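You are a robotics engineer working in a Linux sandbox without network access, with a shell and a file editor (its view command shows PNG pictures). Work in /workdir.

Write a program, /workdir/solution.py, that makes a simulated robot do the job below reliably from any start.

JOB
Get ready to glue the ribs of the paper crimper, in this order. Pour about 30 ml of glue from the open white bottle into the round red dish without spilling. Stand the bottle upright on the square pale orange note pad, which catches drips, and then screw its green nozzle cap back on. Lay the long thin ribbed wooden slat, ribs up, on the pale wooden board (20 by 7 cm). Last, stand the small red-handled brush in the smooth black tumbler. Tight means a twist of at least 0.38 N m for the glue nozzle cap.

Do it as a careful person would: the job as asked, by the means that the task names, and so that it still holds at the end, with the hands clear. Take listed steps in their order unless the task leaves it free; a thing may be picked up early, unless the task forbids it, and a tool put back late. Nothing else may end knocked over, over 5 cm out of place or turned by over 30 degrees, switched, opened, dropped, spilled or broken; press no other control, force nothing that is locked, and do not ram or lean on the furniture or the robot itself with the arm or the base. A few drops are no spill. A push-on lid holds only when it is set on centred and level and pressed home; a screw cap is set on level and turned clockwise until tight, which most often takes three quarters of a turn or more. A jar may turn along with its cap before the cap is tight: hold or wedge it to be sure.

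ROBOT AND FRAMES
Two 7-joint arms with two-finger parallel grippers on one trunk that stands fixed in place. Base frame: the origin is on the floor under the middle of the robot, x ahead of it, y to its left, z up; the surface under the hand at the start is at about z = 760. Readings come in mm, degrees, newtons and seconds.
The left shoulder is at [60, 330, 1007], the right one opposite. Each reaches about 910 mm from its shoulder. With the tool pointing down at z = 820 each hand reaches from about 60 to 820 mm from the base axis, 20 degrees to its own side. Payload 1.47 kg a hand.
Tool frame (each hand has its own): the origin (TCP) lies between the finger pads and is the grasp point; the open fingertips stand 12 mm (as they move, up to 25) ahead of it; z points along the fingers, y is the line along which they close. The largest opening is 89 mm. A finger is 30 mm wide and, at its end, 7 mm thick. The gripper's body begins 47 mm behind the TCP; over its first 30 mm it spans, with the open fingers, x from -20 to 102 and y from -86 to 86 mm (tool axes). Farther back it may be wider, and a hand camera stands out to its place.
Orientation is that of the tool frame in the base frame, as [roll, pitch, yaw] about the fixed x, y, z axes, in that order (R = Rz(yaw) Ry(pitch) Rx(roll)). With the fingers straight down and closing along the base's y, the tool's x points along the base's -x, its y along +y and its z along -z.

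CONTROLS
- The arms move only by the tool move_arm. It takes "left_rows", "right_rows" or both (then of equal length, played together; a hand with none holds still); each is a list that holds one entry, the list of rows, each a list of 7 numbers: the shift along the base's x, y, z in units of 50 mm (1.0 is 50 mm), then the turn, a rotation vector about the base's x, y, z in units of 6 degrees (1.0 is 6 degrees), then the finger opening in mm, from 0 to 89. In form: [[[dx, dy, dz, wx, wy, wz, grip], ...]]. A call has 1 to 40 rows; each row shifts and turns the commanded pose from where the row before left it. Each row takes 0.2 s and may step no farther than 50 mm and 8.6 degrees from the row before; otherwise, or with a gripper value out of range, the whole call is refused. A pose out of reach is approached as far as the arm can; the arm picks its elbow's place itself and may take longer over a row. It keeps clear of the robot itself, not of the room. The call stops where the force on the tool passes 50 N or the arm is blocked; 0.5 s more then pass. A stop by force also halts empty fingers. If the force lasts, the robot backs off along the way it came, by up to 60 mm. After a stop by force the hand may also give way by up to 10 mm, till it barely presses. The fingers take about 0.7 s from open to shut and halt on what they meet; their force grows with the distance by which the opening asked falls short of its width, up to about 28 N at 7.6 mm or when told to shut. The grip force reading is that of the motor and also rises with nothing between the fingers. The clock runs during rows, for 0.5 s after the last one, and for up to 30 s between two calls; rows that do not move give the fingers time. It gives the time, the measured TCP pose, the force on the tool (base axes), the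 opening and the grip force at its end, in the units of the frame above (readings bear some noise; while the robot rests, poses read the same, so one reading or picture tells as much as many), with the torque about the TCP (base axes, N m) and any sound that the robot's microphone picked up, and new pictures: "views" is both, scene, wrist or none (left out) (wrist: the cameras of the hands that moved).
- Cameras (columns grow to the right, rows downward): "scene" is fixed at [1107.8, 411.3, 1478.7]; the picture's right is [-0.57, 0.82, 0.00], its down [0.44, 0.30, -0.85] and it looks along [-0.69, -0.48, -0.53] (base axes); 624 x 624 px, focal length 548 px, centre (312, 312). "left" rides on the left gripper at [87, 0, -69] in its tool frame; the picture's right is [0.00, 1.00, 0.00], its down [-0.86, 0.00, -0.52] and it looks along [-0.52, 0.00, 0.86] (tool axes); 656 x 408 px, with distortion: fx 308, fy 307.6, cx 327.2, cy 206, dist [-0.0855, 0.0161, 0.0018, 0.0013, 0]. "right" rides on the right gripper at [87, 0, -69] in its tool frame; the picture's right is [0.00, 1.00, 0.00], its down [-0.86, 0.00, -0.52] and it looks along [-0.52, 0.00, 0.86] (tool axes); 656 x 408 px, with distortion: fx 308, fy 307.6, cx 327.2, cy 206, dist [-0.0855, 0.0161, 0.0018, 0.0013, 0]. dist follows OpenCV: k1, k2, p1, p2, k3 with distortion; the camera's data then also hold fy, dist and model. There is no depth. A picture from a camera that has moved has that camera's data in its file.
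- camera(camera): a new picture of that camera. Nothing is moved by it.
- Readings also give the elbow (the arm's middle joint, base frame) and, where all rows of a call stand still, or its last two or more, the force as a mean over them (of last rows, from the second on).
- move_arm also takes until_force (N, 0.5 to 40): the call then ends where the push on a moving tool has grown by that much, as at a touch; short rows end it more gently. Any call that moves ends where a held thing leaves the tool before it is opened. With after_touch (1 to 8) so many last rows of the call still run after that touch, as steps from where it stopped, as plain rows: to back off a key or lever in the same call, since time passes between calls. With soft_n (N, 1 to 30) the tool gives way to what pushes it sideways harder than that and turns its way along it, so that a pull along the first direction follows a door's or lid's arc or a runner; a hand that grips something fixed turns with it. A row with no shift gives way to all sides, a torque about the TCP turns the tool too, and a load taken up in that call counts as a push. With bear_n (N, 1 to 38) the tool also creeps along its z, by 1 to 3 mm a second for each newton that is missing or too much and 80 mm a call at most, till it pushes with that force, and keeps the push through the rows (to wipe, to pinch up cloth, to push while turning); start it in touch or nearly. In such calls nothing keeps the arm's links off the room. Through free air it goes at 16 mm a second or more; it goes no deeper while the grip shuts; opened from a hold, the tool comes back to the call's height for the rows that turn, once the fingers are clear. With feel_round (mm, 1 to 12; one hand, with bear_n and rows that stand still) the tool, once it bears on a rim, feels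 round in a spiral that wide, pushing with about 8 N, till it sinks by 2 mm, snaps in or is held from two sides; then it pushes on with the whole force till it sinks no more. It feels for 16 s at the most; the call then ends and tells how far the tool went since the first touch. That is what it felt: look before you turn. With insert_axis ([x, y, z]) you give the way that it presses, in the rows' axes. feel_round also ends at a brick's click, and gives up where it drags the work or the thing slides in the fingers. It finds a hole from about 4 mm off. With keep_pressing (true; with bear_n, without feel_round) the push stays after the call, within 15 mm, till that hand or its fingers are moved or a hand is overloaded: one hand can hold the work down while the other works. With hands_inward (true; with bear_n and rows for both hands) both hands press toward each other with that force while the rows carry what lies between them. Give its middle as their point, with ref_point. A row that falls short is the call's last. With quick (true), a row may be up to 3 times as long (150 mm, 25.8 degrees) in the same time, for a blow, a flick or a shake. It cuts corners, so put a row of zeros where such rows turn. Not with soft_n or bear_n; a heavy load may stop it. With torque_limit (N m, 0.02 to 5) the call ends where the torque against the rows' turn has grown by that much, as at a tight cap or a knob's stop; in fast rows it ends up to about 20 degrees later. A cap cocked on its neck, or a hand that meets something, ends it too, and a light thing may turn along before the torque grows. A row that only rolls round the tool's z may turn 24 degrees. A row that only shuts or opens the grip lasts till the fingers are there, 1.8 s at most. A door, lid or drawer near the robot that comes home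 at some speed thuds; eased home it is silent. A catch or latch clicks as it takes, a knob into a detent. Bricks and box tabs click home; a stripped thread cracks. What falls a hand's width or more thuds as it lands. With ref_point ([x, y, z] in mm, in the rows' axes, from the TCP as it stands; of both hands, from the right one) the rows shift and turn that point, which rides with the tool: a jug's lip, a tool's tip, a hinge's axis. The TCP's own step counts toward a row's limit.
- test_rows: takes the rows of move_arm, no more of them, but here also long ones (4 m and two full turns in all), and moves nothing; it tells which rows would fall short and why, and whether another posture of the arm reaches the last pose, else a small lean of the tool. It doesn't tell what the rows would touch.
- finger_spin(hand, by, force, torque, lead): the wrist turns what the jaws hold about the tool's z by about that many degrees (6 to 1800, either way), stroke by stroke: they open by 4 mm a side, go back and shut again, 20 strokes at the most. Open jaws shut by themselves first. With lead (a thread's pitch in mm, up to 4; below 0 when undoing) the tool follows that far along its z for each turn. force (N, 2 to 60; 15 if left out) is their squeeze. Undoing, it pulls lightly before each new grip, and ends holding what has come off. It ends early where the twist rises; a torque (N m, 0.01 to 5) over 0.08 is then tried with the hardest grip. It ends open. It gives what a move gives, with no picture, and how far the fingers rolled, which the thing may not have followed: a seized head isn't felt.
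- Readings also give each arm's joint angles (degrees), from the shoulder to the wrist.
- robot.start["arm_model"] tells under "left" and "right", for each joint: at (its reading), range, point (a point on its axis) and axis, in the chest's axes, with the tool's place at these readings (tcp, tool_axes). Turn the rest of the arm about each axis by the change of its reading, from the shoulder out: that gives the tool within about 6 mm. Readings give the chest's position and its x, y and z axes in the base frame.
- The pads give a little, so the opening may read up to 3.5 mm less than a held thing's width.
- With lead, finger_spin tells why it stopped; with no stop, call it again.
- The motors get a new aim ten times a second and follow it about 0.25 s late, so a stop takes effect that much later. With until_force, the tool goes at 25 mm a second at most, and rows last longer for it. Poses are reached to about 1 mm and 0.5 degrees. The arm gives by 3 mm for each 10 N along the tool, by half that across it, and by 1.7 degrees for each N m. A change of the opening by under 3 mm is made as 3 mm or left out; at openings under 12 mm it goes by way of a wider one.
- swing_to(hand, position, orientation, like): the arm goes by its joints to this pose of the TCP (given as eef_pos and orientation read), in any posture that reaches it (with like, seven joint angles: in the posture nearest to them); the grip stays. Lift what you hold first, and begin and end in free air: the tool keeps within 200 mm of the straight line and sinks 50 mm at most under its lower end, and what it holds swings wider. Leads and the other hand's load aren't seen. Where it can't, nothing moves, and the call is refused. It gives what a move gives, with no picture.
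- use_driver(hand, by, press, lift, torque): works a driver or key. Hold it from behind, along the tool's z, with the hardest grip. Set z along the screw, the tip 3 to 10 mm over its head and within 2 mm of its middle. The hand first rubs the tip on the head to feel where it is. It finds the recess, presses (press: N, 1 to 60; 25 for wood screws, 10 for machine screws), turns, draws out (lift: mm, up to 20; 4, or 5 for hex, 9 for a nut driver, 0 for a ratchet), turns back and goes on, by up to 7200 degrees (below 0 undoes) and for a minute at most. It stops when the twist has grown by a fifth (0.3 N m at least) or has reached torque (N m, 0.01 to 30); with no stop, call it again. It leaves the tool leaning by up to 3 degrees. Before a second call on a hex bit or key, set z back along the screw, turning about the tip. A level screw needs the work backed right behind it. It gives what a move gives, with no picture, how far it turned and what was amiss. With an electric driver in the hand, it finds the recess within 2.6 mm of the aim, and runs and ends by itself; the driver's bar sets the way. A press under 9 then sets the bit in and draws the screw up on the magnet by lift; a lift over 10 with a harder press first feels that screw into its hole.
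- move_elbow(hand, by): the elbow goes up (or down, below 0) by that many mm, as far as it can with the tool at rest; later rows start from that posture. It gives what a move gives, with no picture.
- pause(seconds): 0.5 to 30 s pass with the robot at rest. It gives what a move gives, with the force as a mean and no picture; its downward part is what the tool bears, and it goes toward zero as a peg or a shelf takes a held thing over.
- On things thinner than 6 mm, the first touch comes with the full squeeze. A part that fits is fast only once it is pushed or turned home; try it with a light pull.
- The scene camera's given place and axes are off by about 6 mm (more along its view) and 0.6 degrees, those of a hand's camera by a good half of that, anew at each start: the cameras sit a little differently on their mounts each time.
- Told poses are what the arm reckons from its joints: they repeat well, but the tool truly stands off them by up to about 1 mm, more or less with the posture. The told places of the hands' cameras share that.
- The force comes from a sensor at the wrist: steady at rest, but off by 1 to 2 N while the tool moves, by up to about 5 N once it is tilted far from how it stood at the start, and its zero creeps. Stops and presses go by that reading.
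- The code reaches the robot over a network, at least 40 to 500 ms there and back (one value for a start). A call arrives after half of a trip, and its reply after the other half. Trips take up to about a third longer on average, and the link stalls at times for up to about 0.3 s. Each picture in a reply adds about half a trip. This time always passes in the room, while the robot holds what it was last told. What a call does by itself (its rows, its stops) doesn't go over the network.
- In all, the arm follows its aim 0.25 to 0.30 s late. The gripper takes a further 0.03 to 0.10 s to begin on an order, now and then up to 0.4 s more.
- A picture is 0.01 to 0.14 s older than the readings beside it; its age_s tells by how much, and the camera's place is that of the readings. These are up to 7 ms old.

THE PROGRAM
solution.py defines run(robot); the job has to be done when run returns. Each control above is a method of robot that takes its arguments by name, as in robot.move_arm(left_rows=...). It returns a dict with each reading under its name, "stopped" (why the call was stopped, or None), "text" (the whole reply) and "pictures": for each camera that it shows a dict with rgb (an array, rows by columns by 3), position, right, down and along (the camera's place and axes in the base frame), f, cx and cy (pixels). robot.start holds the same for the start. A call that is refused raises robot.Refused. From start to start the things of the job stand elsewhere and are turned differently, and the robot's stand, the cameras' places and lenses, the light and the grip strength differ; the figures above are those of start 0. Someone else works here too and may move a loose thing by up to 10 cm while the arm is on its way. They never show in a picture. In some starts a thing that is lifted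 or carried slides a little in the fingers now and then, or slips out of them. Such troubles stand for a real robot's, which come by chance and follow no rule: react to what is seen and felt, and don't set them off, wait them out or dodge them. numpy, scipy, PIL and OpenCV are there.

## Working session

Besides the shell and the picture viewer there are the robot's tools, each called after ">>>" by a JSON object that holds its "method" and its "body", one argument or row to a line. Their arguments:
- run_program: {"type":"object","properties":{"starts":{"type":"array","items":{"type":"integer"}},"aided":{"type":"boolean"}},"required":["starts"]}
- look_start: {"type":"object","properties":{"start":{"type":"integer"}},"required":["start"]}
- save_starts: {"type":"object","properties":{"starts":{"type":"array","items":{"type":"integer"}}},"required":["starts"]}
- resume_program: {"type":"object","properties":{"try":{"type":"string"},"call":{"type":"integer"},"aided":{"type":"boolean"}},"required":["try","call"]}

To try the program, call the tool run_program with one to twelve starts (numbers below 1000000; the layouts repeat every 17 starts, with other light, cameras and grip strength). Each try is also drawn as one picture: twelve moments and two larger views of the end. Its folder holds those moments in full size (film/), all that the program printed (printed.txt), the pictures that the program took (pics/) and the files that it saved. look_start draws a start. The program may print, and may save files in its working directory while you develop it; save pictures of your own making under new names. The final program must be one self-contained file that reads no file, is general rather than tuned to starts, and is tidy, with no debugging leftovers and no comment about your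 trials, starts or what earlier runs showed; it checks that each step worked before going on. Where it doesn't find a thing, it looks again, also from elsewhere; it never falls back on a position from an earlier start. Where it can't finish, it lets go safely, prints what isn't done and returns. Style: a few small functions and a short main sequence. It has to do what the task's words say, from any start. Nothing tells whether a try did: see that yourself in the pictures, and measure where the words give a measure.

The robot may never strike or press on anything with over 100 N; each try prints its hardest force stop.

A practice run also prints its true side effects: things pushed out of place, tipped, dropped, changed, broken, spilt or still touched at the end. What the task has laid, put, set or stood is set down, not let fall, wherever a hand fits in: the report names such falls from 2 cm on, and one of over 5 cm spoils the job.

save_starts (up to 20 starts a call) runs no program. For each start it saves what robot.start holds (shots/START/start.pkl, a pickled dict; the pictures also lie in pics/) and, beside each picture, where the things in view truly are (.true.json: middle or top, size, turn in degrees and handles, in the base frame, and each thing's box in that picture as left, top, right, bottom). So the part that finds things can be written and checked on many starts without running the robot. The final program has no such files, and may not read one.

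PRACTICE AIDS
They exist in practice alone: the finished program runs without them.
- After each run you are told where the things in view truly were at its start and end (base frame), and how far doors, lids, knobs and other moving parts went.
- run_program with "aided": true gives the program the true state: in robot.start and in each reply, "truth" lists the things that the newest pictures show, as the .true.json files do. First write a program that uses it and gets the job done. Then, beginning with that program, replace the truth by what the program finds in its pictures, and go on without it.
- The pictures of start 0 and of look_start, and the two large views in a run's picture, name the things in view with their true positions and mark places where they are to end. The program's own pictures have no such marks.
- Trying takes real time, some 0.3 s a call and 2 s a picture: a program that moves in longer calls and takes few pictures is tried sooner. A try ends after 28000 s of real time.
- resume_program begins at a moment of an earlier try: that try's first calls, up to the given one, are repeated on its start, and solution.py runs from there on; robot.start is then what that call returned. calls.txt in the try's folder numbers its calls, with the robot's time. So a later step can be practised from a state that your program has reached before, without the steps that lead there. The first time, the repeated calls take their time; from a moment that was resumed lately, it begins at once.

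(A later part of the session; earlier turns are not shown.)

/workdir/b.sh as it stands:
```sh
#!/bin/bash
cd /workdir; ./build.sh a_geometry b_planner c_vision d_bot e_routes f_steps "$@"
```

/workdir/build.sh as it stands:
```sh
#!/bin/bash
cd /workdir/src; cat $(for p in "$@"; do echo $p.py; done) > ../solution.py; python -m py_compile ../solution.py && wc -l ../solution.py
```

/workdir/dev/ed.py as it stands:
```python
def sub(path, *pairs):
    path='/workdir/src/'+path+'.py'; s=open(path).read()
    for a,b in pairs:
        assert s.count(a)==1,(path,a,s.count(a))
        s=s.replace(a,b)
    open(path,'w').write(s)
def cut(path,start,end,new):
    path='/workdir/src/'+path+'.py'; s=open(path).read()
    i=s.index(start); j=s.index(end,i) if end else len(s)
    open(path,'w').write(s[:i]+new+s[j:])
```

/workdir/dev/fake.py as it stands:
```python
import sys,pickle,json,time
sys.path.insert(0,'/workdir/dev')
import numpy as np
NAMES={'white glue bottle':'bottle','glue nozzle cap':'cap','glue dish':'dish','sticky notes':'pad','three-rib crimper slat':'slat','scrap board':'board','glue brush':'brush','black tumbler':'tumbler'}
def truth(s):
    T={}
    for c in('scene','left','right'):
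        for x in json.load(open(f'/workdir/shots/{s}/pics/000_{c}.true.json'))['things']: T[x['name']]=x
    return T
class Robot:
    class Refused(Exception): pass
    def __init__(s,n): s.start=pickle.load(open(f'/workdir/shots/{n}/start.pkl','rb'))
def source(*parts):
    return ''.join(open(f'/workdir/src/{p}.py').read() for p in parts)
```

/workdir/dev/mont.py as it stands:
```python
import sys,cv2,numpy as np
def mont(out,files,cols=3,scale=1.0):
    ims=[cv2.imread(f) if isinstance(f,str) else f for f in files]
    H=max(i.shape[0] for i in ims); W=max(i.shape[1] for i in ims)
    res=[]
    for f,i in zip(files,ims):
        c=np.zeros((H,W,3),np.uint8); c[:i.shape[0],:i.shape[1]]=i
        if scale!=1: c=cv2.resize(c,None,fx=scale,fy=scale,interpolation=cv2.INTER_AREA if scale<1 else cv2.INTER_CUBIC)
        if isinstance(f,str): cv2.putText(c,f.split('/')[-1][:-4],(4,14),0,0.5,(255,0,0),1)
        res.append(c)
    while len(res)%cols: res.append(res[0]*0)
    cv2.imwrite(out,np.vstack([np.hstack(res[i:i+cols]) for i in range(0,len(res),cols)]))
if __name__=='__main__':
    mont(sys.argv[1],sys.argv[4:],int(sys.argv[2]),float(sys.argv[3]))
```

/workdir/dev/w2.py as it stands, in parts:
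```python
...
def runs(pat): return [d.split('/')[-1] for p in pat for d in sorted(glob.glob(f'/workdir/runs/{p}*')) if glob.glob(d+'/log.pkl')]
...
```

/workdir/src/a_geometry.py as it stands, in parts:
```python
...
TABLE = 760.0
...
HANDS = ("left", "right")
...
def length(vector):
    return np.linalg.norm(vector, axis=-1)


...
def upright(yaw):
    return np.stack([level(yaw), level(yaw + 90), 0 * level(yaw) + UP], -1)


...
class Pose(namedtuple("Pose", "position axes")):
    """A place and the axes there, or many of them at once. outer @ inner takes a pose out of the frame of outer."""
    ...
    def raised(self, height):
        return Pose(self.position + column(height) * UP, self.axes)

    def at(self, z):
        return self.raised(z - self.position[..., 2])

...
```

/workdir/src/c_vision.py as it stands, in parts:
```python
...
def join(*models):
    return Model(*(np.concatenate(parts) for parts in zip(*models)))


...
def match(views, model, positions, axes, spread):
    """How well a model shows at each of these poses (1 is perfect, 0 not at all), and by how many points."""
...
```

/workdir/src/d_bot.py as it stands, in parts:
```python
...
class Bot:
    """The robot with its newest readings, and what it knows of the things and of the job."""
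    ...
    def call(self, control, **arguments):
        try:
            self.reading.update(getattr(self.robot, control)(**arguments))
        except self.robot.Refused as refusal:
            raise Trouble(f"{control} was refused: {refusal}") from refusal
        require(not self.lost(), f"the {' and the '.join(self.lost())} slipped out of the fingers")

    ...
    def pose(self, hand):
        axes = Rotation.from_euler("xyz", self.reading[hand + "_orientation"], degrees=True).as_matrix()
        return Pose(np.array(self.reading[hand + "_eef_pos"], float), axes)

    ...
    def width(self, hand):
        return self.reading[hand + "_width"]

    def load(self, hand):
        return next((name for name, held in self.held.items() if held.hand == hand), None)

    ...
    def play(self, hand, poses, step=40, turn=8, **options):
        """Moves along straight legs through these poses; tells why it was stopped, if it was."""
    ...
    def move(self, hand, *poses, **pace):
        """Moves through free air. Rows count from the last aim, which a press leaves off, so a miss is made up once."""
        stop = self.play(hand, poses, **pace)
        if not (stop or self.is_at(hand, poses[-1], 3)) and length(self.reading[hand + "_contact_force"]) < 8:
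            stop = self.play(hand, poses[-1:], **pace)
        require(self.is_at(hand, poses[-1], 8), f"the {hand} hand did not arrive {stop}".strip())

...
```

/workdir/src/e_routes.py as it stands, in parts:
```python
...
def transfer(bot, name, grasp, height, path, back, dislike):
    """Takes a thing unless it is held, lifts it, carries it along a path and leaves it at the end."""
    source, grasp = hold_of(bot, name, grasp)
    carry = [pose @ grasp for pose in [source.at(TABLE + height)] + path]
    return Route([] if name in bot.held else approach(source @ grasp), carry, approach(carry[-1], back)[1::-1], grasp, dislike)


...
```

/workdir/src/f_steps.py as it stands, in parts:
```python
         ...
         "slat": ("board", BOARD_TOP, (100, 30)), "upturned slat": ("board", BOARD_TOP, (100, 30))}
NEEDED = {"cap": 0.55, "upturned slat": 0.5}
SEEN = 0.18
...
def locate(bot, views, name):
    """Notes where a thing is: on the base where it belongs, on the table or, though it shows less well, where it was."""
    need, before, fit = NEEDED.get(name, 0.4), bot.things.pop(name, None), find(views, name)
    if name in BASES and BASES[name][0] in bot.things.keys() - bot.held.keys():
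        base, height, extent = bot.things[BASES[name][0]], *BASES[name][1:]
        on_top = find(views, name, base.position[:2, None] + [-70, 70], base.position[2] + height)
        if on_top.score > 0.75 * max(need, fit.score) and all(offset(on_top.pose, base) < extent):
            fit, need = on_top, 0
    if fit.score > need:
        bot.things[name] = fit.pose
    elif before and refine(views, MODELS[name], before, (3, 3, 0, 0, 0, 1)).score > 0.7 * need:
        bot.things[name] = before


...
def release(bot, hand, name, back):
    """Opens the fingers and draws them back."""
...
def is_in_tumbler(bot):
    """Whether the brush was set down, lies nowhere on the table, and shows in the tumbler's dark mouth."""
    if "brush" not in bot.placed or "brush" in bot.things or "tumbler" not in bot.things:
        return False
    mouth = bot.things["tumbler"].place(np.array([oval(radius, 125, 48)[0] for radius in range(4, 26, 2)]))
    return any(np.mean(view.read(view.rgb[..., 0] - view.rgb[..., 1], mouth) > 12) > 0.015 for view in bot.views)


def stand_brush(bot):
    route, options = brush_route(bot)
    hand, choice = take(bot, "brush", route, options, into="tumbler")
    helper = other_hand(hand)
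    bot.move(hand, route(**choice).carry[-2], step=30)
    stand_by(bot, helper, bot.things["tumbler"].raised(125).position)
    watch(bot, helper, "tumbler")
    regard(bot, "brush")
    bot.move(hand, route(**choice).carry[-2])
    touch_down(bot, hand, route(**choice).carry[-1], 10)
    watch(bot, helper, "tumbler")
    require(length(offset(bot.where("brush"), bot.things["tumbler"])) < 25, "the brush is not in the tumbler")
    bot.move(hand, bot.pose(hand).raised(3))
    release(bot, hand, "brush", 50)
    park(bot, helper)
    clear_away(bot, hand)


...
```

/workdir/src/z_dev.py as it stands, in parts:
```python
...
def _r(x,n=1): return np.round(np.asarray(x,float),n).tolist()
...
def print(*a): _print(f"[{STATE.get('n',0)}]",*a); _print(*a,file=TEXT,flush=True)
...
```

View /workdir/runs/017_start205/film.png

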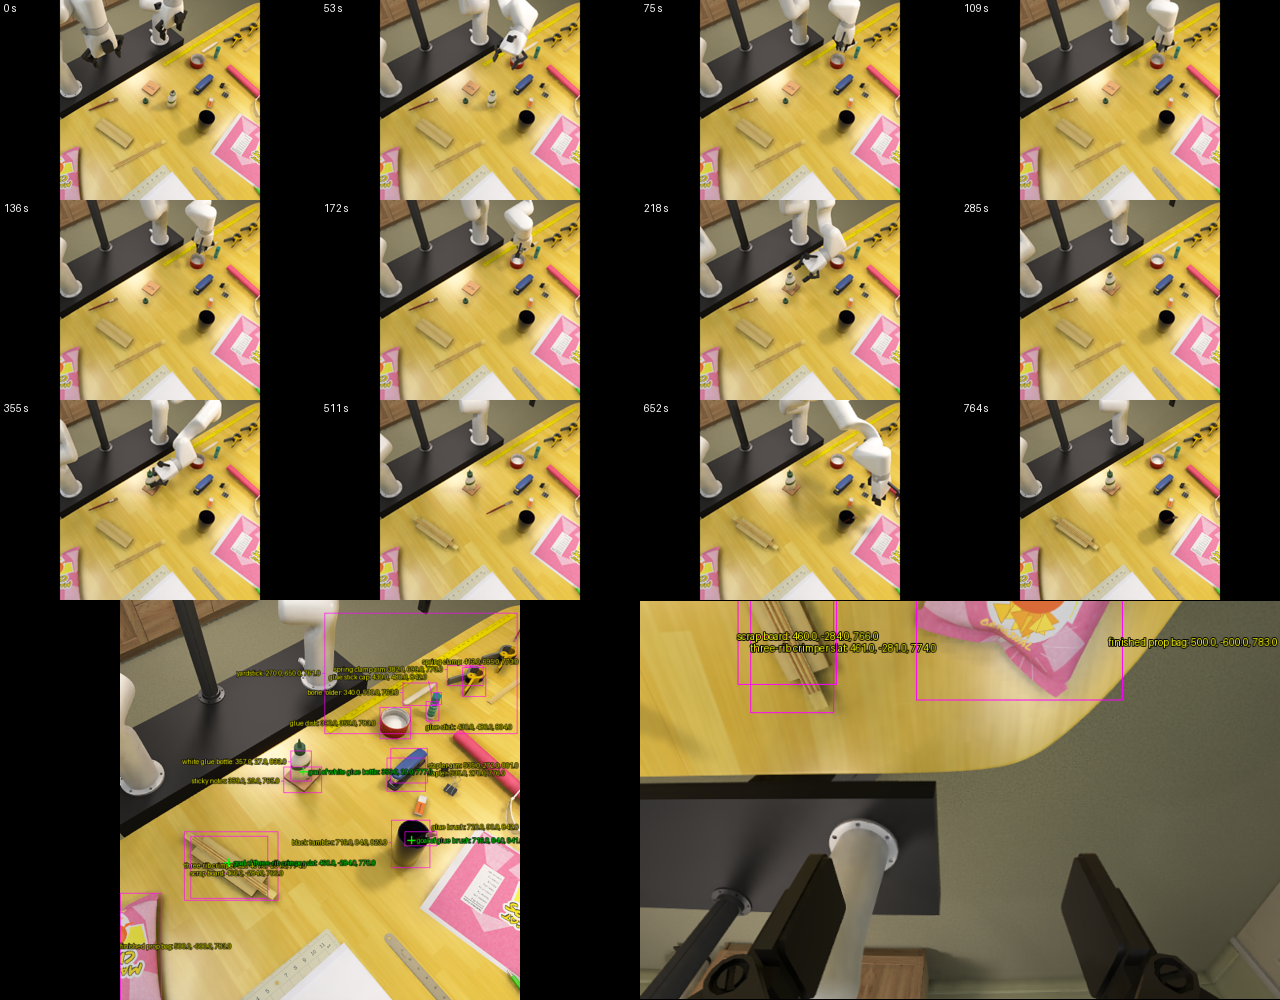

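```bash
cd /workdir; cat > dev/sc.py <<'E'
import re,glob,sys,numpy as np,collections
T=collections.defaultdict(list);F=collections.defaultdict(list)
for p in sys.argv[1:]:
  for f in sorted(glob.glob(f'/workdir/runs/{p}*/log.txt')):
    for l in open(f):
        m=re.match(r'\[\s*(\d+).*?\] find ([a-z ]+) score (\S+)/(\d+) \[(.*?)\] \S+ err \[(.*?)\]',l)
        if not m: continue
        e=np.array(m[6].split(','),float); z=float(m[5].split(',')[2]); key=m[2]+(' top' if z>765 else '')
        near=np.hypot(*e[:2])<(30 if 'slat' in key else 12)
        if near and abs(e[2])>5: key+=' wrongz'
        (T if near else F)[key].append((float(m[3]),f.split('/')[-2][:3]+'_'+f.split('start')[-1][:-8],m[1]))
for k in sorted({*T,*F}):
    t,f=sorted(T[k]),sorted(F[k])[::-1]
    print(f'{k:22s} true n={len(t):3d}',' '.join(f'{a}@{b}:{c}' for a,b,c in t[:3]),f'med {t[len(t)//2][0]} max {t[-1][0]}' if t else '',f'| false n={len(f)}',' '.join(f'{a}@{b}:{c}' for a,b,c in f[:3]))
E
python dev/sc.py 016 017; sed -n '130,140p' runs/013_start107/calls.txt | cut -c1-150; grep -i 'again\|slip' runs/013_start107/log.txt | head
```

```text
board                  true n= 37 0.47@016_3:103 0.48@017_207:377 0.49@016_3:57 med 0.68 max 0.81 | false n=0 
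bottle                 true n= 17 0.53@016_3:103 0.53@016_3:57 0.54@016_3:18 med 0.64 max 0.69 | false n=4 0.28@017_204:287 0.27@017_204:248 0.26@017_204:208
bottle top             true n= 20 0.39@017_204:208 0.42@017_205:505 0.43@017_204:248 med 0.47 max 0.7 | false n=17 0.11@016_2:57 0.1@016_2:18 0.09@017_206:18
bottle wrongz          true n= 16 0.23@017_207:292 0.26@017_205:467 0.26@017_207:331 med 0.36 max 0.66 | false n=0 
brush                  true n= 27 0.77@017_206:269 0.78@016_2:18 0.78@016_2:57 med 0.81 max 0.89 | false n=10 0.43@017_205:429 0.39@016_1:137 0.38@017_207:377
cap                    true n= 21 0.69@016_3:18 0.69@016_3:57 0.71@016_3:103 med 0.79 max 0.81 | false n=16 0.48@017_205:505 0.48@017_205:305 0.47@017_205:383
cap top                true n= 16 0.69@017_207:377 0.7@017_207:292 0.71@017_207:331 med 0.73 max 0.79 | false n=21 0.42@017_205:18 0.41@016_2:103 0.4@017_205:230
dish                   true n= 37 0.67@017_207:377 0.68@017_207:292 0.68@017_207:331 med 0.71 max 0.73 | false n=0 
pad                    true n= 37 0.44@017_207:218 0.44@017_207:292 0.47@017_207:377 med 0.61 max 0.86 | false n=0 
slat                   true n= 17 0.66@016_3:18 0.67@016_2:18 0.67@017_206:18 med 0.71 max 0.78 | false n=1 0.58@016_0:103
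slat top               true n= 20 0.61@016_3:103 0.61@016_3:57 0.63@017_207:331 med 0.77 max 0.79 | false n=17 0.2@017_205:305 0.2@017_205:230 0.19@016_2:18
slat wrongz            true n= 19 0.5@016_3:103 0.52@016_3:57 0.53@017_207:331 med 0.68 max 0.74 | false n=0 
tumbler                true n= 37 0.66@017_205:505 0.67@017_205:467 0.68@017_204:333 med 0.72 max 0.77 | false n=0 
130 243.2 s move_arm
131 244.3 s move_arm
132 245.9 s move_arm
133 247.6 s move_arm
134 249.1 s move_arm
135 250.8 s move_arm
136 254.5 s swing_to
137 256.9 s swing_to
138 257.2 s camera
139 259.9 s swing_to
140 260.3 s camera
Beginning again: the board is not where it was.
Beginning again: the slat has slipped out.
Beginning again: the slat is not where it was.
Beginning again: the slat is not where it was.
```

```bash
cd /workdir/dev && python - <<'E'
from ed import *
sub('f_steps',('NEEDED.get(name, 0.4)','NEEDED.get(name, 0.35)'),
('NEEDED = {"cap": 0.55, "upturned slat": 0.5}','NEEDED = {"cap": 0.55, "brush": 0.58, "slat": 0.42, "upturned slat": 0.5}'),
('''    """Whether the brush was set down, lies nowhere on the table, and shows in the tumbler's dark mouth."""
    if "brush" not in bot.placed or "brush" in bot.things or "tumbler" not in bot.things:''',
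'''    """Whether the brush was set down and shows in the tumbler's dark mouth."""
    if "brush" not in bot.placed or "tumbler" not in bot.things:'''),
('''    release(bot, hand, "brush", 50)
''','''    release(bot, hand, "brush", 50)
    del bot.things["brush"]
'''))
E
cd /workdir; ./b.sh z_dev x6; grep -n 'slat\|again' runs/013_start107/log.txt | cut -c1-160 | tail -22;  grep -n 'slat\|again' runs/012_start105/log.txt | cut -c1-160 | head -24
```

```text
1391 ../solution.py
74:[107 t= 202.3] lay_slat/take/seize/watch slat score 0.68/74 moved [2.1, 0.3, 0.0] [0.0, 0.0, 0.0] err [-0.6, 2.8, 0.5] yaw 0 tilt 0/0
75:[110 t= 207.8] lay_slat/take/seize/touch_down/move left [700.5, 90.1, 783.0] [-179.9, -0.1, 90.5] F [0.2, -0.3, 0.1] T [0.04, 0.02, 0.0] w 36.0 the force on 
76:[111 t= 209.3] lay_slat/take/seize/jaws left [700.4, 90.3, 783.7] [-179.9, -0.1, 90.5] F [-0.1, -0.4, 1.3] T [0.05, 0.04, -0.01] w 19.6 
77:[113 t= 211.4] lay_slat/take/regard slat score 0.67/55 moved [-2.9, -0.6, -2.2] [0.0, 0.0, 0.0] err [-0.6, 0.1, -2.8] yaw 0 tilt 0/0
78:[113 t= 211.4] lay_slat/take/regard slat score 0.68/61 moved [0.1, -0.6, -4.6] [0.0, -6.0, 0.0] err [-0.5, 2.9, -5.2] yaw 0 tilt 5/0
79:[115 t= 214.8] lay_slat/regard slat score 0.70/55 moved [-1.5, 0.4, -5.3] [0.0, 0.0, 0.0] err [0.5, -1.4, -3.6] yaw -0 tilt 0/2
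80:[115 t= 214.8] lay_slat/regard slat score 0.71/63 moved [2.1, 0.2, -5.5] [0.0, -7.0, 0.0] err [1.1, 1.8, -3.8] yaw -0 tilt 7/2
81:[116 t= 214.8] lay_slat/watch board score 0.24/48 moved [-0.9, 13.4, 0.0] [0.0, 0.0, -1.0] err [-10.4, 1.3, 0.0] yaw -1 tilt 0/0
82:Beginning again: the board is not where it was.
95:[126 t= 232.1] lay_slat/take plan 1.6 left {'side': 0, 'along': -20, 'lean': 0, 'end': 0, 'slide': -10, 'height': 60} [40.0, 34.0, 2.0, 64.0, -1.0, 83.0, 127
96:Beginning again: the slat has slipped out.
105:[150 t= 274.1] find slat score 0.16/156 [807.0, 141.0, 760.0] -260.0 err [270.7, 276.1, -11.5] yaw 1 tilt 0/180
106:[150 t= 274.1] find slat score 0.07/373 [554.0, -106.0, 772.0] -261.0 err [18.1, 28.9, 0.5] yaw 0 tilt 0/180
109:[150 t= 274.1] lay_slat/take/swing plan 5.1 left {'side': 180, 'along': 40, 'lean': 0, 'end': 0, 'slide': 0, 'height': 150} [24.0, 29.0, -1.0, 71.0, 0.0, 80
110:[152 t= 294.9] lay_slat/take/seize/watch slat score -0.05/56 moved [-2.1, -3.6, 0.0] [0.0, 0.0, 0.0] err [168.0, 173.7, -11.5] yaw -9 tilt 0/180
111:Beginning again: the slat is not where it was.
120:[173 t= 325.3] find slat score 0.15/149 [804.0, 150.0, 760.0] -260.0 err [268.3, 284.7, -11.5] yaw 1 tilt 0/180
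121:[173 t= 325.3] find slat score 0.08/327 [485.0, -196.0, 772.0] 85.0 err [-51.4, -60.8, 0.5] yaw -14 tilt 0/180
124:[173 t= 325.3] lay_slat/take/swing plan 4.7 left {'side': 0, 'along': 50, 'lean': 0, 'end': 0, 'slide': 0, 'height': 150} [53.0, 34.0, -46.0, 72.0, 24.0, 83
125:[175 t= 349.9] lay_slat/take/seize/watch slat score -0.00/74 moved [-0.3, -2.3, 0.0] [0.0, 0.0, 0.0] err [166.8, 175.6, -11.5] yaw -8 tilt 0/180
126:Beginning again: the slat is not where it was.
127:Not done: lay the slat on the board; stand the brush in the tumblergrep: runs/012_start105/log.txt: No such file or directory
```

>>> {"method": "resume_program", "body": {
  "try": "013_start107",
  "call": 136,
  "aided": true
}}

```text
start 107: the program ran to its end; ended at 478 s after 103 calls; force stops 0; side effects: crimper base was dropped, not set down; picture: runs/018_start107/film.png
truly, at the start (base frame, mm): white glue bottle middle [371.0, 104.0, 823.0], turned 94.0 degrees; glue dish middle [414.0, 291.0, 783.0], turned 158.0 degrees; sticky notes middle [458.0, 39.0, 765.0], turned 85.0 degrees; three-rib crimper slat middle [701.0, 38.0, 762.0], turned 90.0 degrees; scrap board middle [527.0, -140.0, 766.0], turned 85.0 degrees; glue brush middle [336.0, -236.0, 765.0], turned 68.0 degrees; black tumbler middle [634.0, -48.0, 823.0], turned -78.0 degrees; stapler arm middle [535.0, 272.0, 801.0], turned to -0.0 degrees (shut 0.0, open 9.0); glue stick cap middle [430.0, 480.0, 842.0], turned 90.0 degrees; stapler middle [535.0, 270.0, 776.0], turned 98.0 degrees; glue nozzle cap middle [410.0, -50.0, 783.0], turned 90.0 degrees; glue stick middle [430.0, 480.0, 804.0], turned 90.0 degrees
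truly, at the end (base frame, mm): white glue bottle middle [462.0, 37.0, 833.0], turned 100.0 degrees; glue dish middle [414.0, 291.0, 783.0], turned 158.0 degrees; sticky notes middle [459.0, 39.0, 765.0], turned 85.0 degrees; three-rib crimper slat middle [528.0, -139.0, 774.0], turned 85.0 degrees; scrap board middle [527.0, -140.0, 766.0], turned 85.0 degrees; glue brush middle [648.0, -33.0, 848.0], turned 44.0 degrees; black tumbler middle [634.0, -48.0, 823.0], turned -78.0 degrees; glue stick cap middle [430.0, 480.0, 842.0], turned 90.0 degrees; glue stick middle [430.0, 480.0, 804.0], turned 90.0 degrees; bone folder middle [340.0, 530.0, 763.0], turned 90.0 degrees; finished prop bag middle [500.0, -600.0, 783.0]; yardstick middle [270.0, 650.0, 761.0], turned 90.0 degrees; spring clamp arm middle [382.0, 699.0, 773.0], turned to -0.0 degrees (shut 0.0, open 36.0); spring clamp middle [413.0, 695.0, 773.0], turned 90.0 degrees; stapler arm middle [535.0, 272.0, 801.0], turned to -0.0 degrees (shut 0.0, open 9.0); stapler middle [535.0, 270.0, 776.0], turned 98.0 degrees
truly, parts that move: stapler arm turns from 0 (shut) to 9 (open) degrees: -0 at the start, -0 to -0 on the way, -0 at the end; binder clip handle turns from 0 (shut) to 42 (open) degrees: -0 at the start, -0 to -0 on the way, -0 at the end; binder clip handle turns from 0 (shut) to 42 (open) degrees: -0 at the start, -0 to -0 on the way, -0 at the end; binder clip handle turns from 0 (shut) to 42 (open) degrees: -0 at the start, -0 to -0 on the way, -0 at the end; spring clamp arm turns from 0 (shut) to 36 (open) degrees: -0 at the start, -0 to -0 on the way, -0 at the end
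[103] Done, with about 2 ml of glue in the dish.
```

```bash
cd /workdir; cut -c1-200 runs/018_start107/log.txt | grep -i 'slat\|again'; cd dev; python r.py 018 lay_slat 2 0.8
```

```text
[ 18 t= 279.7] find slat score 0.63/505 [525.0, -156.0, 760.0] -263.0 err [1.6, -4.1, -11.5] yaw 0 tilt 0/0
[ 18 t= 279.7] find slat score 0.69/499 [524.0, -151.0, 772.0] -263.0 err [1.0, 0.6, 0.5] yaw 0 tilt 0/0
[ 18 t= 279.7] lay_slat/take/swing plan 0.6 right {'side': 0, 'along': 10, 'lean': 0, 'end': 0, 'height': 30, 'slide': 0} [131.0, -48.0, -81.0, 101.0, -47.0, 89.0, -42.0]
[ 20 t= 312.6] lay_slat/take/seize/watch slat score 0.70/69 moved [1.2, 1.4, 0.0] [0.0, 0.0, -0.0] err [-0.5, 1.6, 0.5] yaw 0 tilt 0/0
[ 22 t= 315.1] lay_slat/take/seize/watch slat score 0.73/67 moved [-0.9, -0.0, 0.0] [0.0, 0.0, -0.0] err [-0.4, 0.8, 0.5] yaw 0 tilt 0/0
[ 24 t= 317.1] lay_slat/take/seize/watch slat score 0.74/67 moved [-0.4, 0.6, 0.0] [0.0, 0.0, 0.0] err [-0.9, 0.3, 0.5] yaw 0 tilt 0/0
[ 26 t= 319.0] lay_slat/take/seize/watch slat score 0.74/67 moved [-0.9, -0.2, 0.0] [0.0, 0.0, -0.0] err [-0.5, -0.5, 0.5] yaw 0 tilt 0/0
[ 29 t= 325.1] lay_slat/take/seize/touch_down/play right [521.3, -142.9, 796.9] [180.0, 0.1, 97.4] F [0.3, -0.6, 0.3] T [0.1, 0.0, 0.02] w 36.0 the force on the tool changed by
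[ 30 t= 326.5] lay_slat/take/seize/shut_on/jaws right [521.3, -142.9, 797.8] [179.9, 0.1, 97.4] F [0.1, -0.8, 1.8] T [0.13, 0.09, 0.01] w 19.6 
[ 34 t= 332.6] lay_slat/touch_down/play right [529.2, -129.3, 797.8] [-179.9, 0.1, 85.1] F [0.1, -0.7, 0.1] T [0.11, -0.04, 0.03] w 19.6 the force on the tool changed by
[ 57 t= 368.1] find slat score 0.63/505 [530.0, -144.0, 760.0] 85.0 err [2.2, -5.4, -11.5] yaw 0 tilt 0/0
[ 57 t= 368.1] find slat score 0.69/499 [530.0, -138.0, 772.0] 85.0 err [2.0, 1.2, 0.5] yaw 0 tilt 0/0
[103 t= 477.6] find slat score 0.63/504 [530.0, -145.0, 760.0] 85.0 err [1.9, -6.3, -11.5] yaw -0 tilt 0/0
[103 t= 477.6] find slat score 0.69/497 [530.0, -138.0, 772.0] 85.0 err [1.9, 1.0, 0.5] yaw 0 tilt 0/0
```

View /workdir/my/m.png

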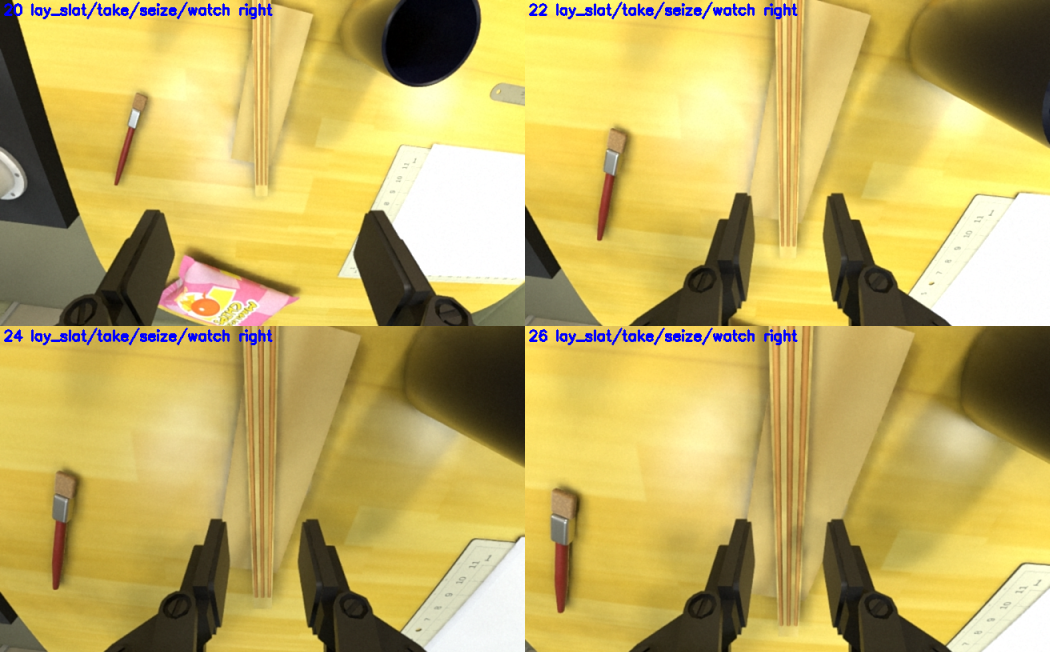

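```bash
cd /workdir; ls runs/018_start107 runs/013_start107; sed -n '82,104p' runs/013_start107/log.txt | cut -c1-200; sed -n '124,132p' runs/013_start107/calls.txt | cut -c1-250; cat runs/013_start107/printed.txt | tail -5; grep -n 'slat' runs/013_start105/log.txt | cut -c1-190 | sed -n '1,60p' | grep -v 'watch'
```

```text
runs/013_start107:
calls.txt
film
film.png
log.pkl
log.txt
pics
printed.txt
solution.py

runs/018_start107:
calls.txt
film
film.png
log.pkl
log.txt
pics
printed.txt
solution.py
Beginning again: the board is not where it was.
[120 t= 220.8] survey/go_to/swing plan 7.2 right {'heading': -10} [58.0, -25.0, -24.0, 135.0, -40.0, 52.0, 65.0]
[125 t= 230.8] survey/park/go_to/swing/begin right [337.3, -482.7, 1097.4] [179.7, -3.1, 0.4] F [0.5, -1.8, -0.5] T [0.2, 0.08, 0.02] w 88.8 the held thing left the tool; th heard: thud
[126 t= 232.1] find pad score 0.33/60 [461.0, 38.0, 760.0] -2.0 err [1.9, -0.5, 0.0] yaw 3 tilt 0/0
[126 t= 232.1] find board score 0.51/96 [532.0, -141.0, 760.0] 85.0 err [4.6, -1.2, 0.0] yaw -0 tilt 0/0
[126 t= 232.1] find dish score 0.16/66 [673.0, -20.0, 760.0] 0.0 err [259.2, -311.3, 0.0] yaw -0 tilt 0/0
[126 t= 232.1] find tumbler score 0.20/13 [575.0, 113.0, 760.0] 0.0 err [-59.4, 161.0, -0.5] yaw 0 tilt 0/0
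[126 t= 232.1] find bottle score 0.31/121 [467.0, 48.0, 760.0] -268.0 err [4.9, 11.1, -10.0] yaw -8 tilt 0/0
[126 t= 232.1] find bottle score 0.34/113 [464.0, 38.0, 770.0] -267.0 err [2.3, 0.8, -0.0] yaw -7 tilt 0/0
[126 t= 232.1] find cap score 0.18/48 [503.0, 164.0, 760.0] 0.0 err [40.8, 127.0, -124.0] yaw -0 tilt 0/0
[126 t= 232.1] find cap score 0.33/23 [462.0, 30.0, 884.0] 0.0 err [-0.1, -6.7, -0.0] yaw -0 tilt 0/0
[126 t= 232.1] find brush score 0.68/51 [339.0, -236.0, 760.0] 68.0 err [2.7, 0.2, 0.0] yaw 0 tilt 0/0
[126 t= 232.1] survey bottle score 0.33/108 moved [0.0, -0.0, 0.0] [0.0, 0.0, -0.0] err [2.3, 0.9, -0.0] yaw -7 tilt 0/0
[126 t= 232.1] lay_slat/take plan 1.6 left {'side': 0, 'along': -20, 'lean': 0, 'end': 0, 'slide': -10, 'height': 60} [40.0, 34.0, 2.0, 64.0, -1.0, 83.0, 127.0]
Beginning again: the slat has slipped out.
[150 t= 274.1] find pad score 0.45/183 [461.0, 41.0, 760.0] -4.0 err [2.3, 1.8, 0.0] yaw 1 tilt 0/0
[150 t= 274.1] find board score 0.62/247 [531.0, -138.0, 760.0] 85.0 err [3.5, 1.6, 0.0] yaw -0 tilt 0/0
[150 t= 274.1] find dish score 0.60/133 [416.0, 290.0, 760.0] 0.0 err [1.7, -1.3, -0.0] yaw -0 tilt 0/0
[150 t= 274.1] find tumbler score 0.73/103 [634.0, -47.0, 760.0] 0.0 err [0.5, 1.2, -0.5] yaw 0 tilt 0/0
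[150 t= 274.1] find bottle score 0.25/158 [761.0, -202.0, 760.0] 6.0 err [298.5, -239.0, -10.0] yaw 86 tilt 0/0
[150 t= 274.1] find bottle score 0.36/342 [463.0, 37.0, 770.0] -264.0 err [1.4, -0.3, 0.0] yaw -4 tilt 0/0
[150 t= 274.1] find cap score 0.45/68 [431.0, 491.0, 760.0] 0.0 err [-31.0, 453.7, -124.0] yaw -0 tilt 0/0
[150 t= 274.1] find cap score 0.75/109 [463.0, 37.0, 884.0] 0.0 err [0.5, -0.2, 0.0] yaw -0 tilt 0/0
124 228.7 s camera
125 230.8 s swing_to
126 232.1 s swing_to
127 240.4 s move_arm
128 240.8 s camera
129 242.1 s move_arm
130 243.2 s move_arm
131 244.3 s move_arm
132 245.9 s move_arm
[116] Beginning again: the board is not where it was.
[128] Beginning again: the slat has slipped out.
[152] Beginning again: the slat is not where it was.
[175] Beginning again: the slat is not where it was.
[182] Not done: lay the slat on the board; stand the brush in the tumbler
9:[ 14 t=  18.5] find slat score 0.73/211 [732.0, -293.0, 760.0] 80.0 err [0.7, 1.2, 0.5] yaw 0 tilt 0/0
10:[ 14 t=  18.5] find slat score 0.13/180 [656.0, -302.0, 772.0] 45.0 err [-74.6, -7.6, 12.5] yaw -35 tilt 0/0
79:[118 t= 182.1] find slat score 0.71/210 [732.0, -294.0, 760.0] 80.0 err [1.2, -0.1, 0.5] yaw 0 tilt 0/0
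80:[118 t= 182.1] find slat score 0.14/183 [658.0, -301.0, 772.0] 44.0 err [-73.2, -7.1, 12.5] yaw -36 tilt 0/0
83:[118 t= 182.1] lay_slat/take/swing plan 3.2 right {'side': 0, 'along': -10, 'lean': 0, 'end': 0, 'slide': -20, 'height': 30} [21.0, 18.0, -22.0, 89.0, 7.0, 75.0, -82.0]
88:[129 t= 212.9] lay_slat/take/seize/touch_down/move right [729.6, -303.6, 784.7] [179.8, 0.0, 80.2] F [-0.2, -0.2, 0.5] T [0.04, 0.01, 0.0] w 35.5 the force on the tool changed by
89:[130 t= 213.9] lay_slat/take/seize/jaws right [729.6, -303.4, 785.2] [179.9, 0.0, 80.3] F [-1.1, 0.3, 1.8] T [-0.02, 0.02, 0.0] w 19.5 
90:[132 t= 215.0] lay_slat/take/regard slat score 0.61/58 moved [-2.0, -0.2, -2.4] [0.0, 0.0, 0.0] err [-0.7, -1.2, -2.4] yaw 0 tilt 0/0
91:[132 t= 215.0] lay_slat/take/regard slat score 0.63/58 moved [-2.4, -0.2, 0.1] [-0.0, -1.0, -0.0] err [-0.8, -1.6, 0.1] yaw 0 tilt 1/0
92:[134 t= 217.0] lay_slat/regard slat score 0.58/58 moved [-2.4, -0.1, -1.0] [0.0, 0.0, 0.0] err [-0.5, -3.4, -3.0] yaw -0 tilt 0/0
93:[134 t= 217.0] lay_slat/regard slat score 0.61/58 moved [-1.6, -0.0, 1.1] [-0.0, -1.0, 0.0] err [-0.6, -2.6, -0.9] yaw -0 tilt 1/0
115:[156 t= 235.8] lay_slat/take plan 3.4 right {'side': 180, 'along': 10, 'lean': 0, 'end': 0, 'slide': -20, 'height': 30} [15.0, 15.0, -17.0, 91.0, 5.0, 74.0, -92.0]
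116:[158 t= 249.1] lay_slat/take/regard slat score 0.61/58 moved [0.6, -0.0, 0.1] [0.0, 0.0, 0.0] err [-0.4, -2.8, -2.6] yaw -0 tilt 0/0
117:[158 t= 249.1] lay_slat/take/regard slat score 0.63/58 moved [-0.2, -0.0, 1.1] [-0.0, -1.0, 0.0] err [-0.4, -3.6, -1.6] yaw -0 tilt 1/0
118:[160 t= 250.2] lay_slat/regard slat score 0.59/58 moved [-0.2, -0.1, -0.0] [0.0, 0.0, 0.0] err [-0.0, -3.5, -2.9] yaw 0 tilt 0/0
119:[160 t= 250.2] lay_slat/regard slat score 0.60/58 moved [0.3, -0.1, 1.1] [-0.0, -1.0, 0.0] err [-0.1, -3.0, -1.8] yaw 0 tilt 1/0
123:[167 t= 256.7] unload/put_back/take/regard slat score 0.59/58 moved [-0.0, 0.1, -0.1] [0.0, 0.0, 0.0] err [0.0, -3.7, -3.0] yaw 0 tilt 0/0
124:[167 t= 256.7] unload/put_back/take/regard slat score 0.59/58 moved [0.5, 0.2, 0.6] [-0.0, -0.0, -0.0] err [-0.0, -3.1, -2.2] yaw 0 tilt 1/0
126:Putting the slat back: the right hand has lost what it held.
135:[190 t= 289.6] find slat score 0.62/166 [738.0, -294.0, 760.0] 32.0 err [2.6, -1.6, -7.5] yaw 1 tilt 0/3
136:[190 t= 289.6] find slat score 0.40/157 [678.0, -319.0, 772.0] 32.0 err [-57.4, -26.8, 4.5] yaw 1 tilt 0/3
139:[190 t= 289.6] lay_slat/take/swing plan 3.6 right {'side': 0, 'along': 0, 'lean': 0, 'end': 0, 'slide': -20, 'height': 30} [4.0, 17.0, 0.0, 89.0, -0.0, 75.0, -28.0]
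142:Beginning again: the slat is not where it was.
143:Not done: lay the slat on the board; stand the brush in the tumbler
```

```bash
cd /workdir/dev && python - <<'E'
from ed import *
sub('e_routes',('''    carry = [pose @ grasp for pose in [source.at(TABLE + height)] + path]''','''    carry = [pose @ grasp for pose in [source.at(bot.things[name].position[2] + height)] + path]'''))
E
cd /workdir; echo 'STEPS=STEPS[3:4]' > src/x7.py; ./b.sh z_dev x7; tail -4 runs/012_start105/printed.txt; grep -n 'slat\|again' runs/012_start105/printed.txt | cut -c1-170 | head -24
```

```text
1391 ../solution.py
[419 t= 736.6] lay_slat/take/swing plan 3.6 right {'side': 180, 'along': 40, 'lean': 6, 'end': 180, 'slide': 0, 'height': 50} [-1.0, 43.0, -5.0, 48.0, 9.0, 88.0, 95.0]
[421 t= 757.6] lay_slat/take/seize/watch slat score -0.02/74 moved [1.7, -0.0, 0.0] [0.0, 0.0, 0.0] err [44.3, 78.3, -9.5] yaw 75 tilt 0/177
Beginning again: the slat is not where it was.
Not done: lay the slat on the board; stand the brush in the tumbler
9:[ 14 t=  18.9] find slat score 0.14/172 [655.0, -309.0, 772.0] 45.0 err [-75.6, -14.6, 12.5] yaw -35 tilt 0/0
10:[ 14 t=  18.9] find slat score 0.72/210 [732.0, -293.0, 760.0] 80.0 err [0.8, 0.8, 0.5] yaw 0 tilt 0/0
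60:[ 77 t= 136.7] screw_cap/set_cap_on/move right [458.6, 167.9, 909.2] [-179.7, -0.2, 55.9] F [-0.3, 0.5, 1.4] T [-0.01, -0.05, 0.0] w 29.4 stopped in row 1 (right hand)
71:[105 t= 188.6] lay_slat/take/swing plan 5.3 right {'side': 0, 'along': -30, 'lean': -6, 'end': 180, 'slide': 10, 'height': 50} [3.0, 45.0, -13.0, 46.0, 15.0, 90.0, -86
72:[107 t= 192.5] lay_slat/take/seize/watch slat score 0.72/63 moved [1.1, 0.7, 0.0] [0.0, 0.0, -0.0] err [0.3, 2.0, 0.5] yaw 0 tilt 0/0
73:[109 t= 195.2] lay_slat/take/seize/watch slat score 0.72/55 moved [-2.0, -0.1, 0.0] [0.0, 0.0, 0.0] err [0.1, 0.1, 0.5] yaw 0 tilt 0/0
74:[111 t= 196.6] lay_slat/take/seize/watch slat score 0.71/55 moved [0.6, 0.1, 0.0] [0.0, 0.0, 0.0] err [0.1, 0.7, 0.5] yaw 0 tilt 0/0
75:[113 t= 197.9] lay_slat/take/seize/watch slat score 0.72/55 moved [0.0, 0.2, 0.0] [0.0, 0.0, -0.0] err [-0.0, 0.7, 0.5] yaw 0 tilt 0/0
76:[116 t= 202.1] lay_slat/take/seize/touch_down/move right [725.9, -323.1, 785.8] [179.7, -6.1, 80.2] F [-0.3, -0.2, 1.0] T [0.02, 0.0, -0.01] w 35.8 stopped in row 6 (r
77:[118 t= 204.0] lay_slat/take/seize/jaws right [725.8, -323.2, 788.2] [179.7, -6.1, 80.2] F [-0.2, -0.2, 0.0] T [0.03, -0.03, -0.01] w 19.2 
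78:[120 t= 205.0] lay_slat/take/regard slat score 0.61/52 moved [1.9, -0.0, 0.3] [0.0, -0.0, -0.0] err [0.3, 2.1, 1.0] yaw 0 tilt 0/0
79:[121 t= 208.6] lay_slat/move right [654.5, -293.9, 838.4] [180.0, -6.0, -26.8] F [-0.2, -0.2, 0.0] T [0.01, -0.01, 0.01] w 0.0 stopped in row 14 (right hand): the held
80:Beginning again: the right hand has lost what it held.
87:[143 t= 236.3] find slat score 0.11/138 [665.0, -354.0, 772.0] 8.0 err [-21.7, 15.5, 2.5] yaw 2 tilt 0/177
88:[143 t= 236.3] find slat score 0.14/138 [669.0, -361.0, 760.0] 7.0 err [-18.2, 9.2, -9.5] yaw 1 tilt 0/177
91:[143 t= 236.3] lay_slat/take/swing plan 3.9 right {'side': 0, 'along': -50, 'lean': -6, 'end': 0, 'slide': 0, 'height': 150} [-15.0, 44.0, 23.0, 49.0, -10.0, 88.0, -78
92:[145 t= 253.7] lay_slat/take/seize/watch slat score 0.01/55 moved [9.5, 1.5, 0.0] [0.0, 0.0, 0.0] err [44.1, 86.3, -9.5] yaw 75 tilt 0/177
93:Beginning again: the slat is not where it was.
100:[166 t= 278.7] find slat score 0.11/144 [664.0, -353.0, 772.0] 8.0 err [-23.2, 17.0, 2.5] yaw 2 tilt 0/177
101:[166 t= 278.7] find slat score 0.12/172 [776.0, -368.0, 760.0] -269.0 err [88.9, 1.8, -9.5] yaw 85 tilt 0/177
104:[166 t= 278.7] lay_slat/take/swing plan 3.5 right {'side': 180, 'along': 50, 'lean': 6, 'end': 180, 'slide': 0, 'height': 50} [-10.0, 43.0, 11.0, 49.0, -2.0, 88.0, 98
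105:[168 t= 299.5] lay_slat/take/seize/watch slat score -0.03/74 moved [-0.9, 1.4, 0.0] [0.0, 0.0, 1.0] err [42.4, 76.1, -9.5] yaw 75 tilt 0/177
106:Beginning again: the slat is not where it was.
113:[189 t= 325.0] find slat score 0.11/186 [648.0, -339.0, 772.0] -269.0 err [-39.3, 31.3, 2.5] yaw 85 tilt 0/177
```

>>> {"method": "resume_program", "body": {
  "try": "013_start107",
  "call": 136,
  "aided": true
}}

```text
start 107: the program ran to its end; ended at 370 s after 57 calls; force stops 0; side effects: crimper base was dropped, not set down; picture: runs/019_start107/film.png
truly, at the start (base frame, mm): white glue bottle middle [371.0, 104.0, 823.0], turned 94.0 degrees; glue dish middle [414.0, 291.0, 783.0], turned 158.0 degrees; sticky notes middle [458.0, 39.0, 765.0], turned 85.0 degrees; three-rib crimper slat middle [701.0, 38.0, 762.0], turned 90.0 degrees; scrap board middle [527.0, -140.0, 766.0], turned 85.0 degrees; glue brush middle [336.0, -236.0, 765.0], turned 68.0 degrees; black tumbler middle [634.0, -48.0, 823.0], turned -78.0 degrees; stapler arm middle [535.0, 272.0, 801.0], turned to -0.0 degrees (shut 0.0, open 9.0); glue stick cap middle [430.0, 480.0, 842.0], turned 90.0 degrees; stapler middle [535.0, 270.0, 776.0], turned 98.0 degrees; glue nozzle cap middle [410.0, -50.0, 783.0], turned 90.0 degrees; glue stick middle [430.0, 480.0, 804.0], turned 90.0 degrees
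truly, at the end (base frame, mm): white glue bottle middle [462.0, 37.0, 833.0], turned 100.0 degrees; glue dish middle [414.0, 291.0, 783.0], turned 158.0 degrees; sticky notes middle [459.0, 39.0, 765.0], turned 85.0 degrees; three-rib crimper slat middle [529.0, -137.0, 774.0], turned 85.0 degrees; scrap board middle [525.0, -140.0, 766.0], turned 84.0 degrees; glue brush middle [336.0, -236.0, 765.0], turned 68.0 degrees; black tumbler middle [634.0, -48.0, 823.0], turned -78.0 degrees; glue stick cap middle [430.0, 480.0, 842.0], turned 90.0 degrees; glue stick middle [430.0, 480.0, 804.0], turned 90.0 degrees; bone folder middle [340.0, 530.0, 763.0], turned 90.0 degrees; finished prop bag middle [500.0, -600.0, 783.0]; yardstick middle [270.0, 650.0, 761.0], turned 90.0 degrees; spring clamp arm middle [382.0, 699.0, 773.0], turned to -0.0 degrees (shut 0.0, open 36.0); spring clamp middle [413.0, 695.0, 773.0], turned 90.0 degrees; stapler arm middle [535.0, 272.0, 801.0], turned to -0.0 degrees (shut 0.0, open 9.0); stapler middle [535.0, 270.0, 776.0], turned 98.0 degrees
truly, parts that move: stapler arm turns from 0 (shut) to 9 (open) degrees: -0 at the start, -0 to -0 on the way, -0 at the end; spring clamp arm turns from 0 (shut) to 36 (open) degrees: -0 at the start, -0 to -0 on the way, -0 at the end; binder clip handle turns from 0 (shut) to 42 (open) degrees: -0 at the start, -0 to -0 on the way, -0 at the end; binder clip handle turns from 0 (shut) to 42 (open) degrees: -0 at the start, -0 to -0 on the way, -0 at the end; binder clip handle turns from 0 (shut) to 42 (open) degrees: -0 at the start, -0 to -0 on the way, -0 at the end
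[57] Done, with about 2 ml of glue in the dish.
```

```bash
cd /workdir/dev && cat > w9.py <<'E'
from w2 import *
for run in runs(sys.argv[1:]):
    L=pickle.load(open(f'/workdir/runs/{run}/log.pkl','rb')); last=None; out=[]
    for i,e in enumerate(L):
        for name,(hand,grasp) in e['held'].items():
            t=e['truth'].get(name.split()[-1])
            if hand!=e['hand'] or not t or t['when']<i: continue
            tool=Pose(*e['tool']); p=(np.array(t['centre'],float)-tool.position)@tool.axes
            if last is None or last[0]!=name or length(p-last[1])>1.6: out.append(f"{name}@{e['time']:.0f}s {np.round(p,1)}"); last=(name,p)
    print(run,*out,sep=' | ')
E
python w9.py 017 013 012 008
```

```text
017_start204 | bottle@62s [ 6.   0.3 -3.7] | cap@222s [0.4 0.1 3.3] | brush@486s [-39.3  -0.   36.4]
017_start205 | bottle@63s [ 5.9 -0.3 -1.7] | cap@303s [0.8 0.2 3.1] | brush@578s [42.2 -0.5 34.9]
017_start206 | bottle@60s [ 4.9  0.8 -4.5] | bottle@68s [ 2.9  0.4 -6.6] | bottle@148s [ 3.5 -1.1 -6.5] | cap@261s [ 1.3 -0.2 -0.3] | brush@459s [-39.1   0.1  37.2]
017_start207 | bottle@61s [ 7.2 -0.2 -4.2] | bottle@71s [ 5.9  0.5 -3.4] | cap@277s [-0.1 -0.7  2.6] | brush@471s [-40.5  -0.2  35.1]
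013_start105 | bottle@48s [ 6.5  0.4 -4.1] | cap@86s [1.1 0.7 3.2] | cap@105s [0.4 0.2 1.5] | slat@215s [ 9.5  0.3 22.7]
013_start106 | bottle@48s [ 7.  -1.2 -3.7] | cap@86s [1.6 0.4 2.5] | slat@214s [-8.9  0.  22.9] | slat@333s [-1.3 -1.1 24.1] | slat@341s [-2.4  0.3 23.3]
013_start107 | bottle@58s [ 6.6 -0.2 -3.8] | cap@104s [-0.5 -0.4  2.9] | slat@211s [-52.6   0.8  20.5] | slat@215s [-52.5  -0.9  25. ] | slat@240s [-47.8   5.1  76.8]
013_start108 | bottle@114s [ 5.8  0.6 -1.9] | cap@204s [ 2.6 -1.5  2.6] | cap@225s [ 2.1 -0.4 -3.1]
013_start109 | bottle@48s [ 6.   0.  -2.8] | cap@88s [1.3 0.4 2.1] | slat@222s [81.   0.3 22.9]
013_start110 | bottle@51s [ 7.9 -0.2 -1.1] | cap@91s [0.9 0.1 2.3] | slat@184s [10.1 -0.8 22.2] | slat@187s [11.6 -2.3 21.7] | slat@229s [11.1 -0.6 21.6] | slat@304s [ 4.6  1.5 21.7] | slat@306s [ 2.3  1.2 22.1]
012_start102 | bottle@74s [ 5.8  0.2 -3.2] | cap@125s [1.1 0.3 3.6]
012_start103 | bottle@59s [ 5.4  1.4 -4.5] | cap@108s [ 0.6 -1.3  2.6]
012_start104 | bottle@61s [ 5.8  0.4 -4.3] | cap@101s [2.1 0.7 3.4]
012_start105 | bottle@60s [ 6.6  0.3 -3.5] | cap@101s [1.3 0.4 2.4] | slat@205s [27.2 -0.1 29.5]
008_start0 | bottle@56s [ 6.6  0.  -2.8] | cap@216s [0.8 0.6 2.9] | cap@233s [ 1.1  0.2 -0. ]
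```

```bash
cd /workdir; cat > src/x5.py <<'E'
def run(robot):
    bot=Bot(robot); STATE['bot']=bot
    hand=min(HANDS,key=bot.width); bot.grip[hand]=0; name='slat' if bot.width(hand)>18 else 'brush'
    def show(tag):
        bot.call('camera',camera=hand); t=TRUTH[name]; p=bot.pose(hand)
        print(tag,bot.width(hand),_r((np.array(t['centre'])-p.position)@p.axes),t['tilt'])
    show('start'); p=bot.pose(hand).raised(200); bot.move(hand,p); show('up')
    for k in range(3):
        for w in (1,-1):
            bot.play(hand,[Pose(p.position+[0,60*w,40*w],upright(25*w)@p.axes),Pose(p.position-[0,60*w,0],upright(-25*w)@p.axes),p.raised(-50),p.raised(50),p],step=49.9,turn=8.5)
        show(f'shake {k}')
E
./b.sh z_dev x5
```

```text
1401 ../solution.py
```

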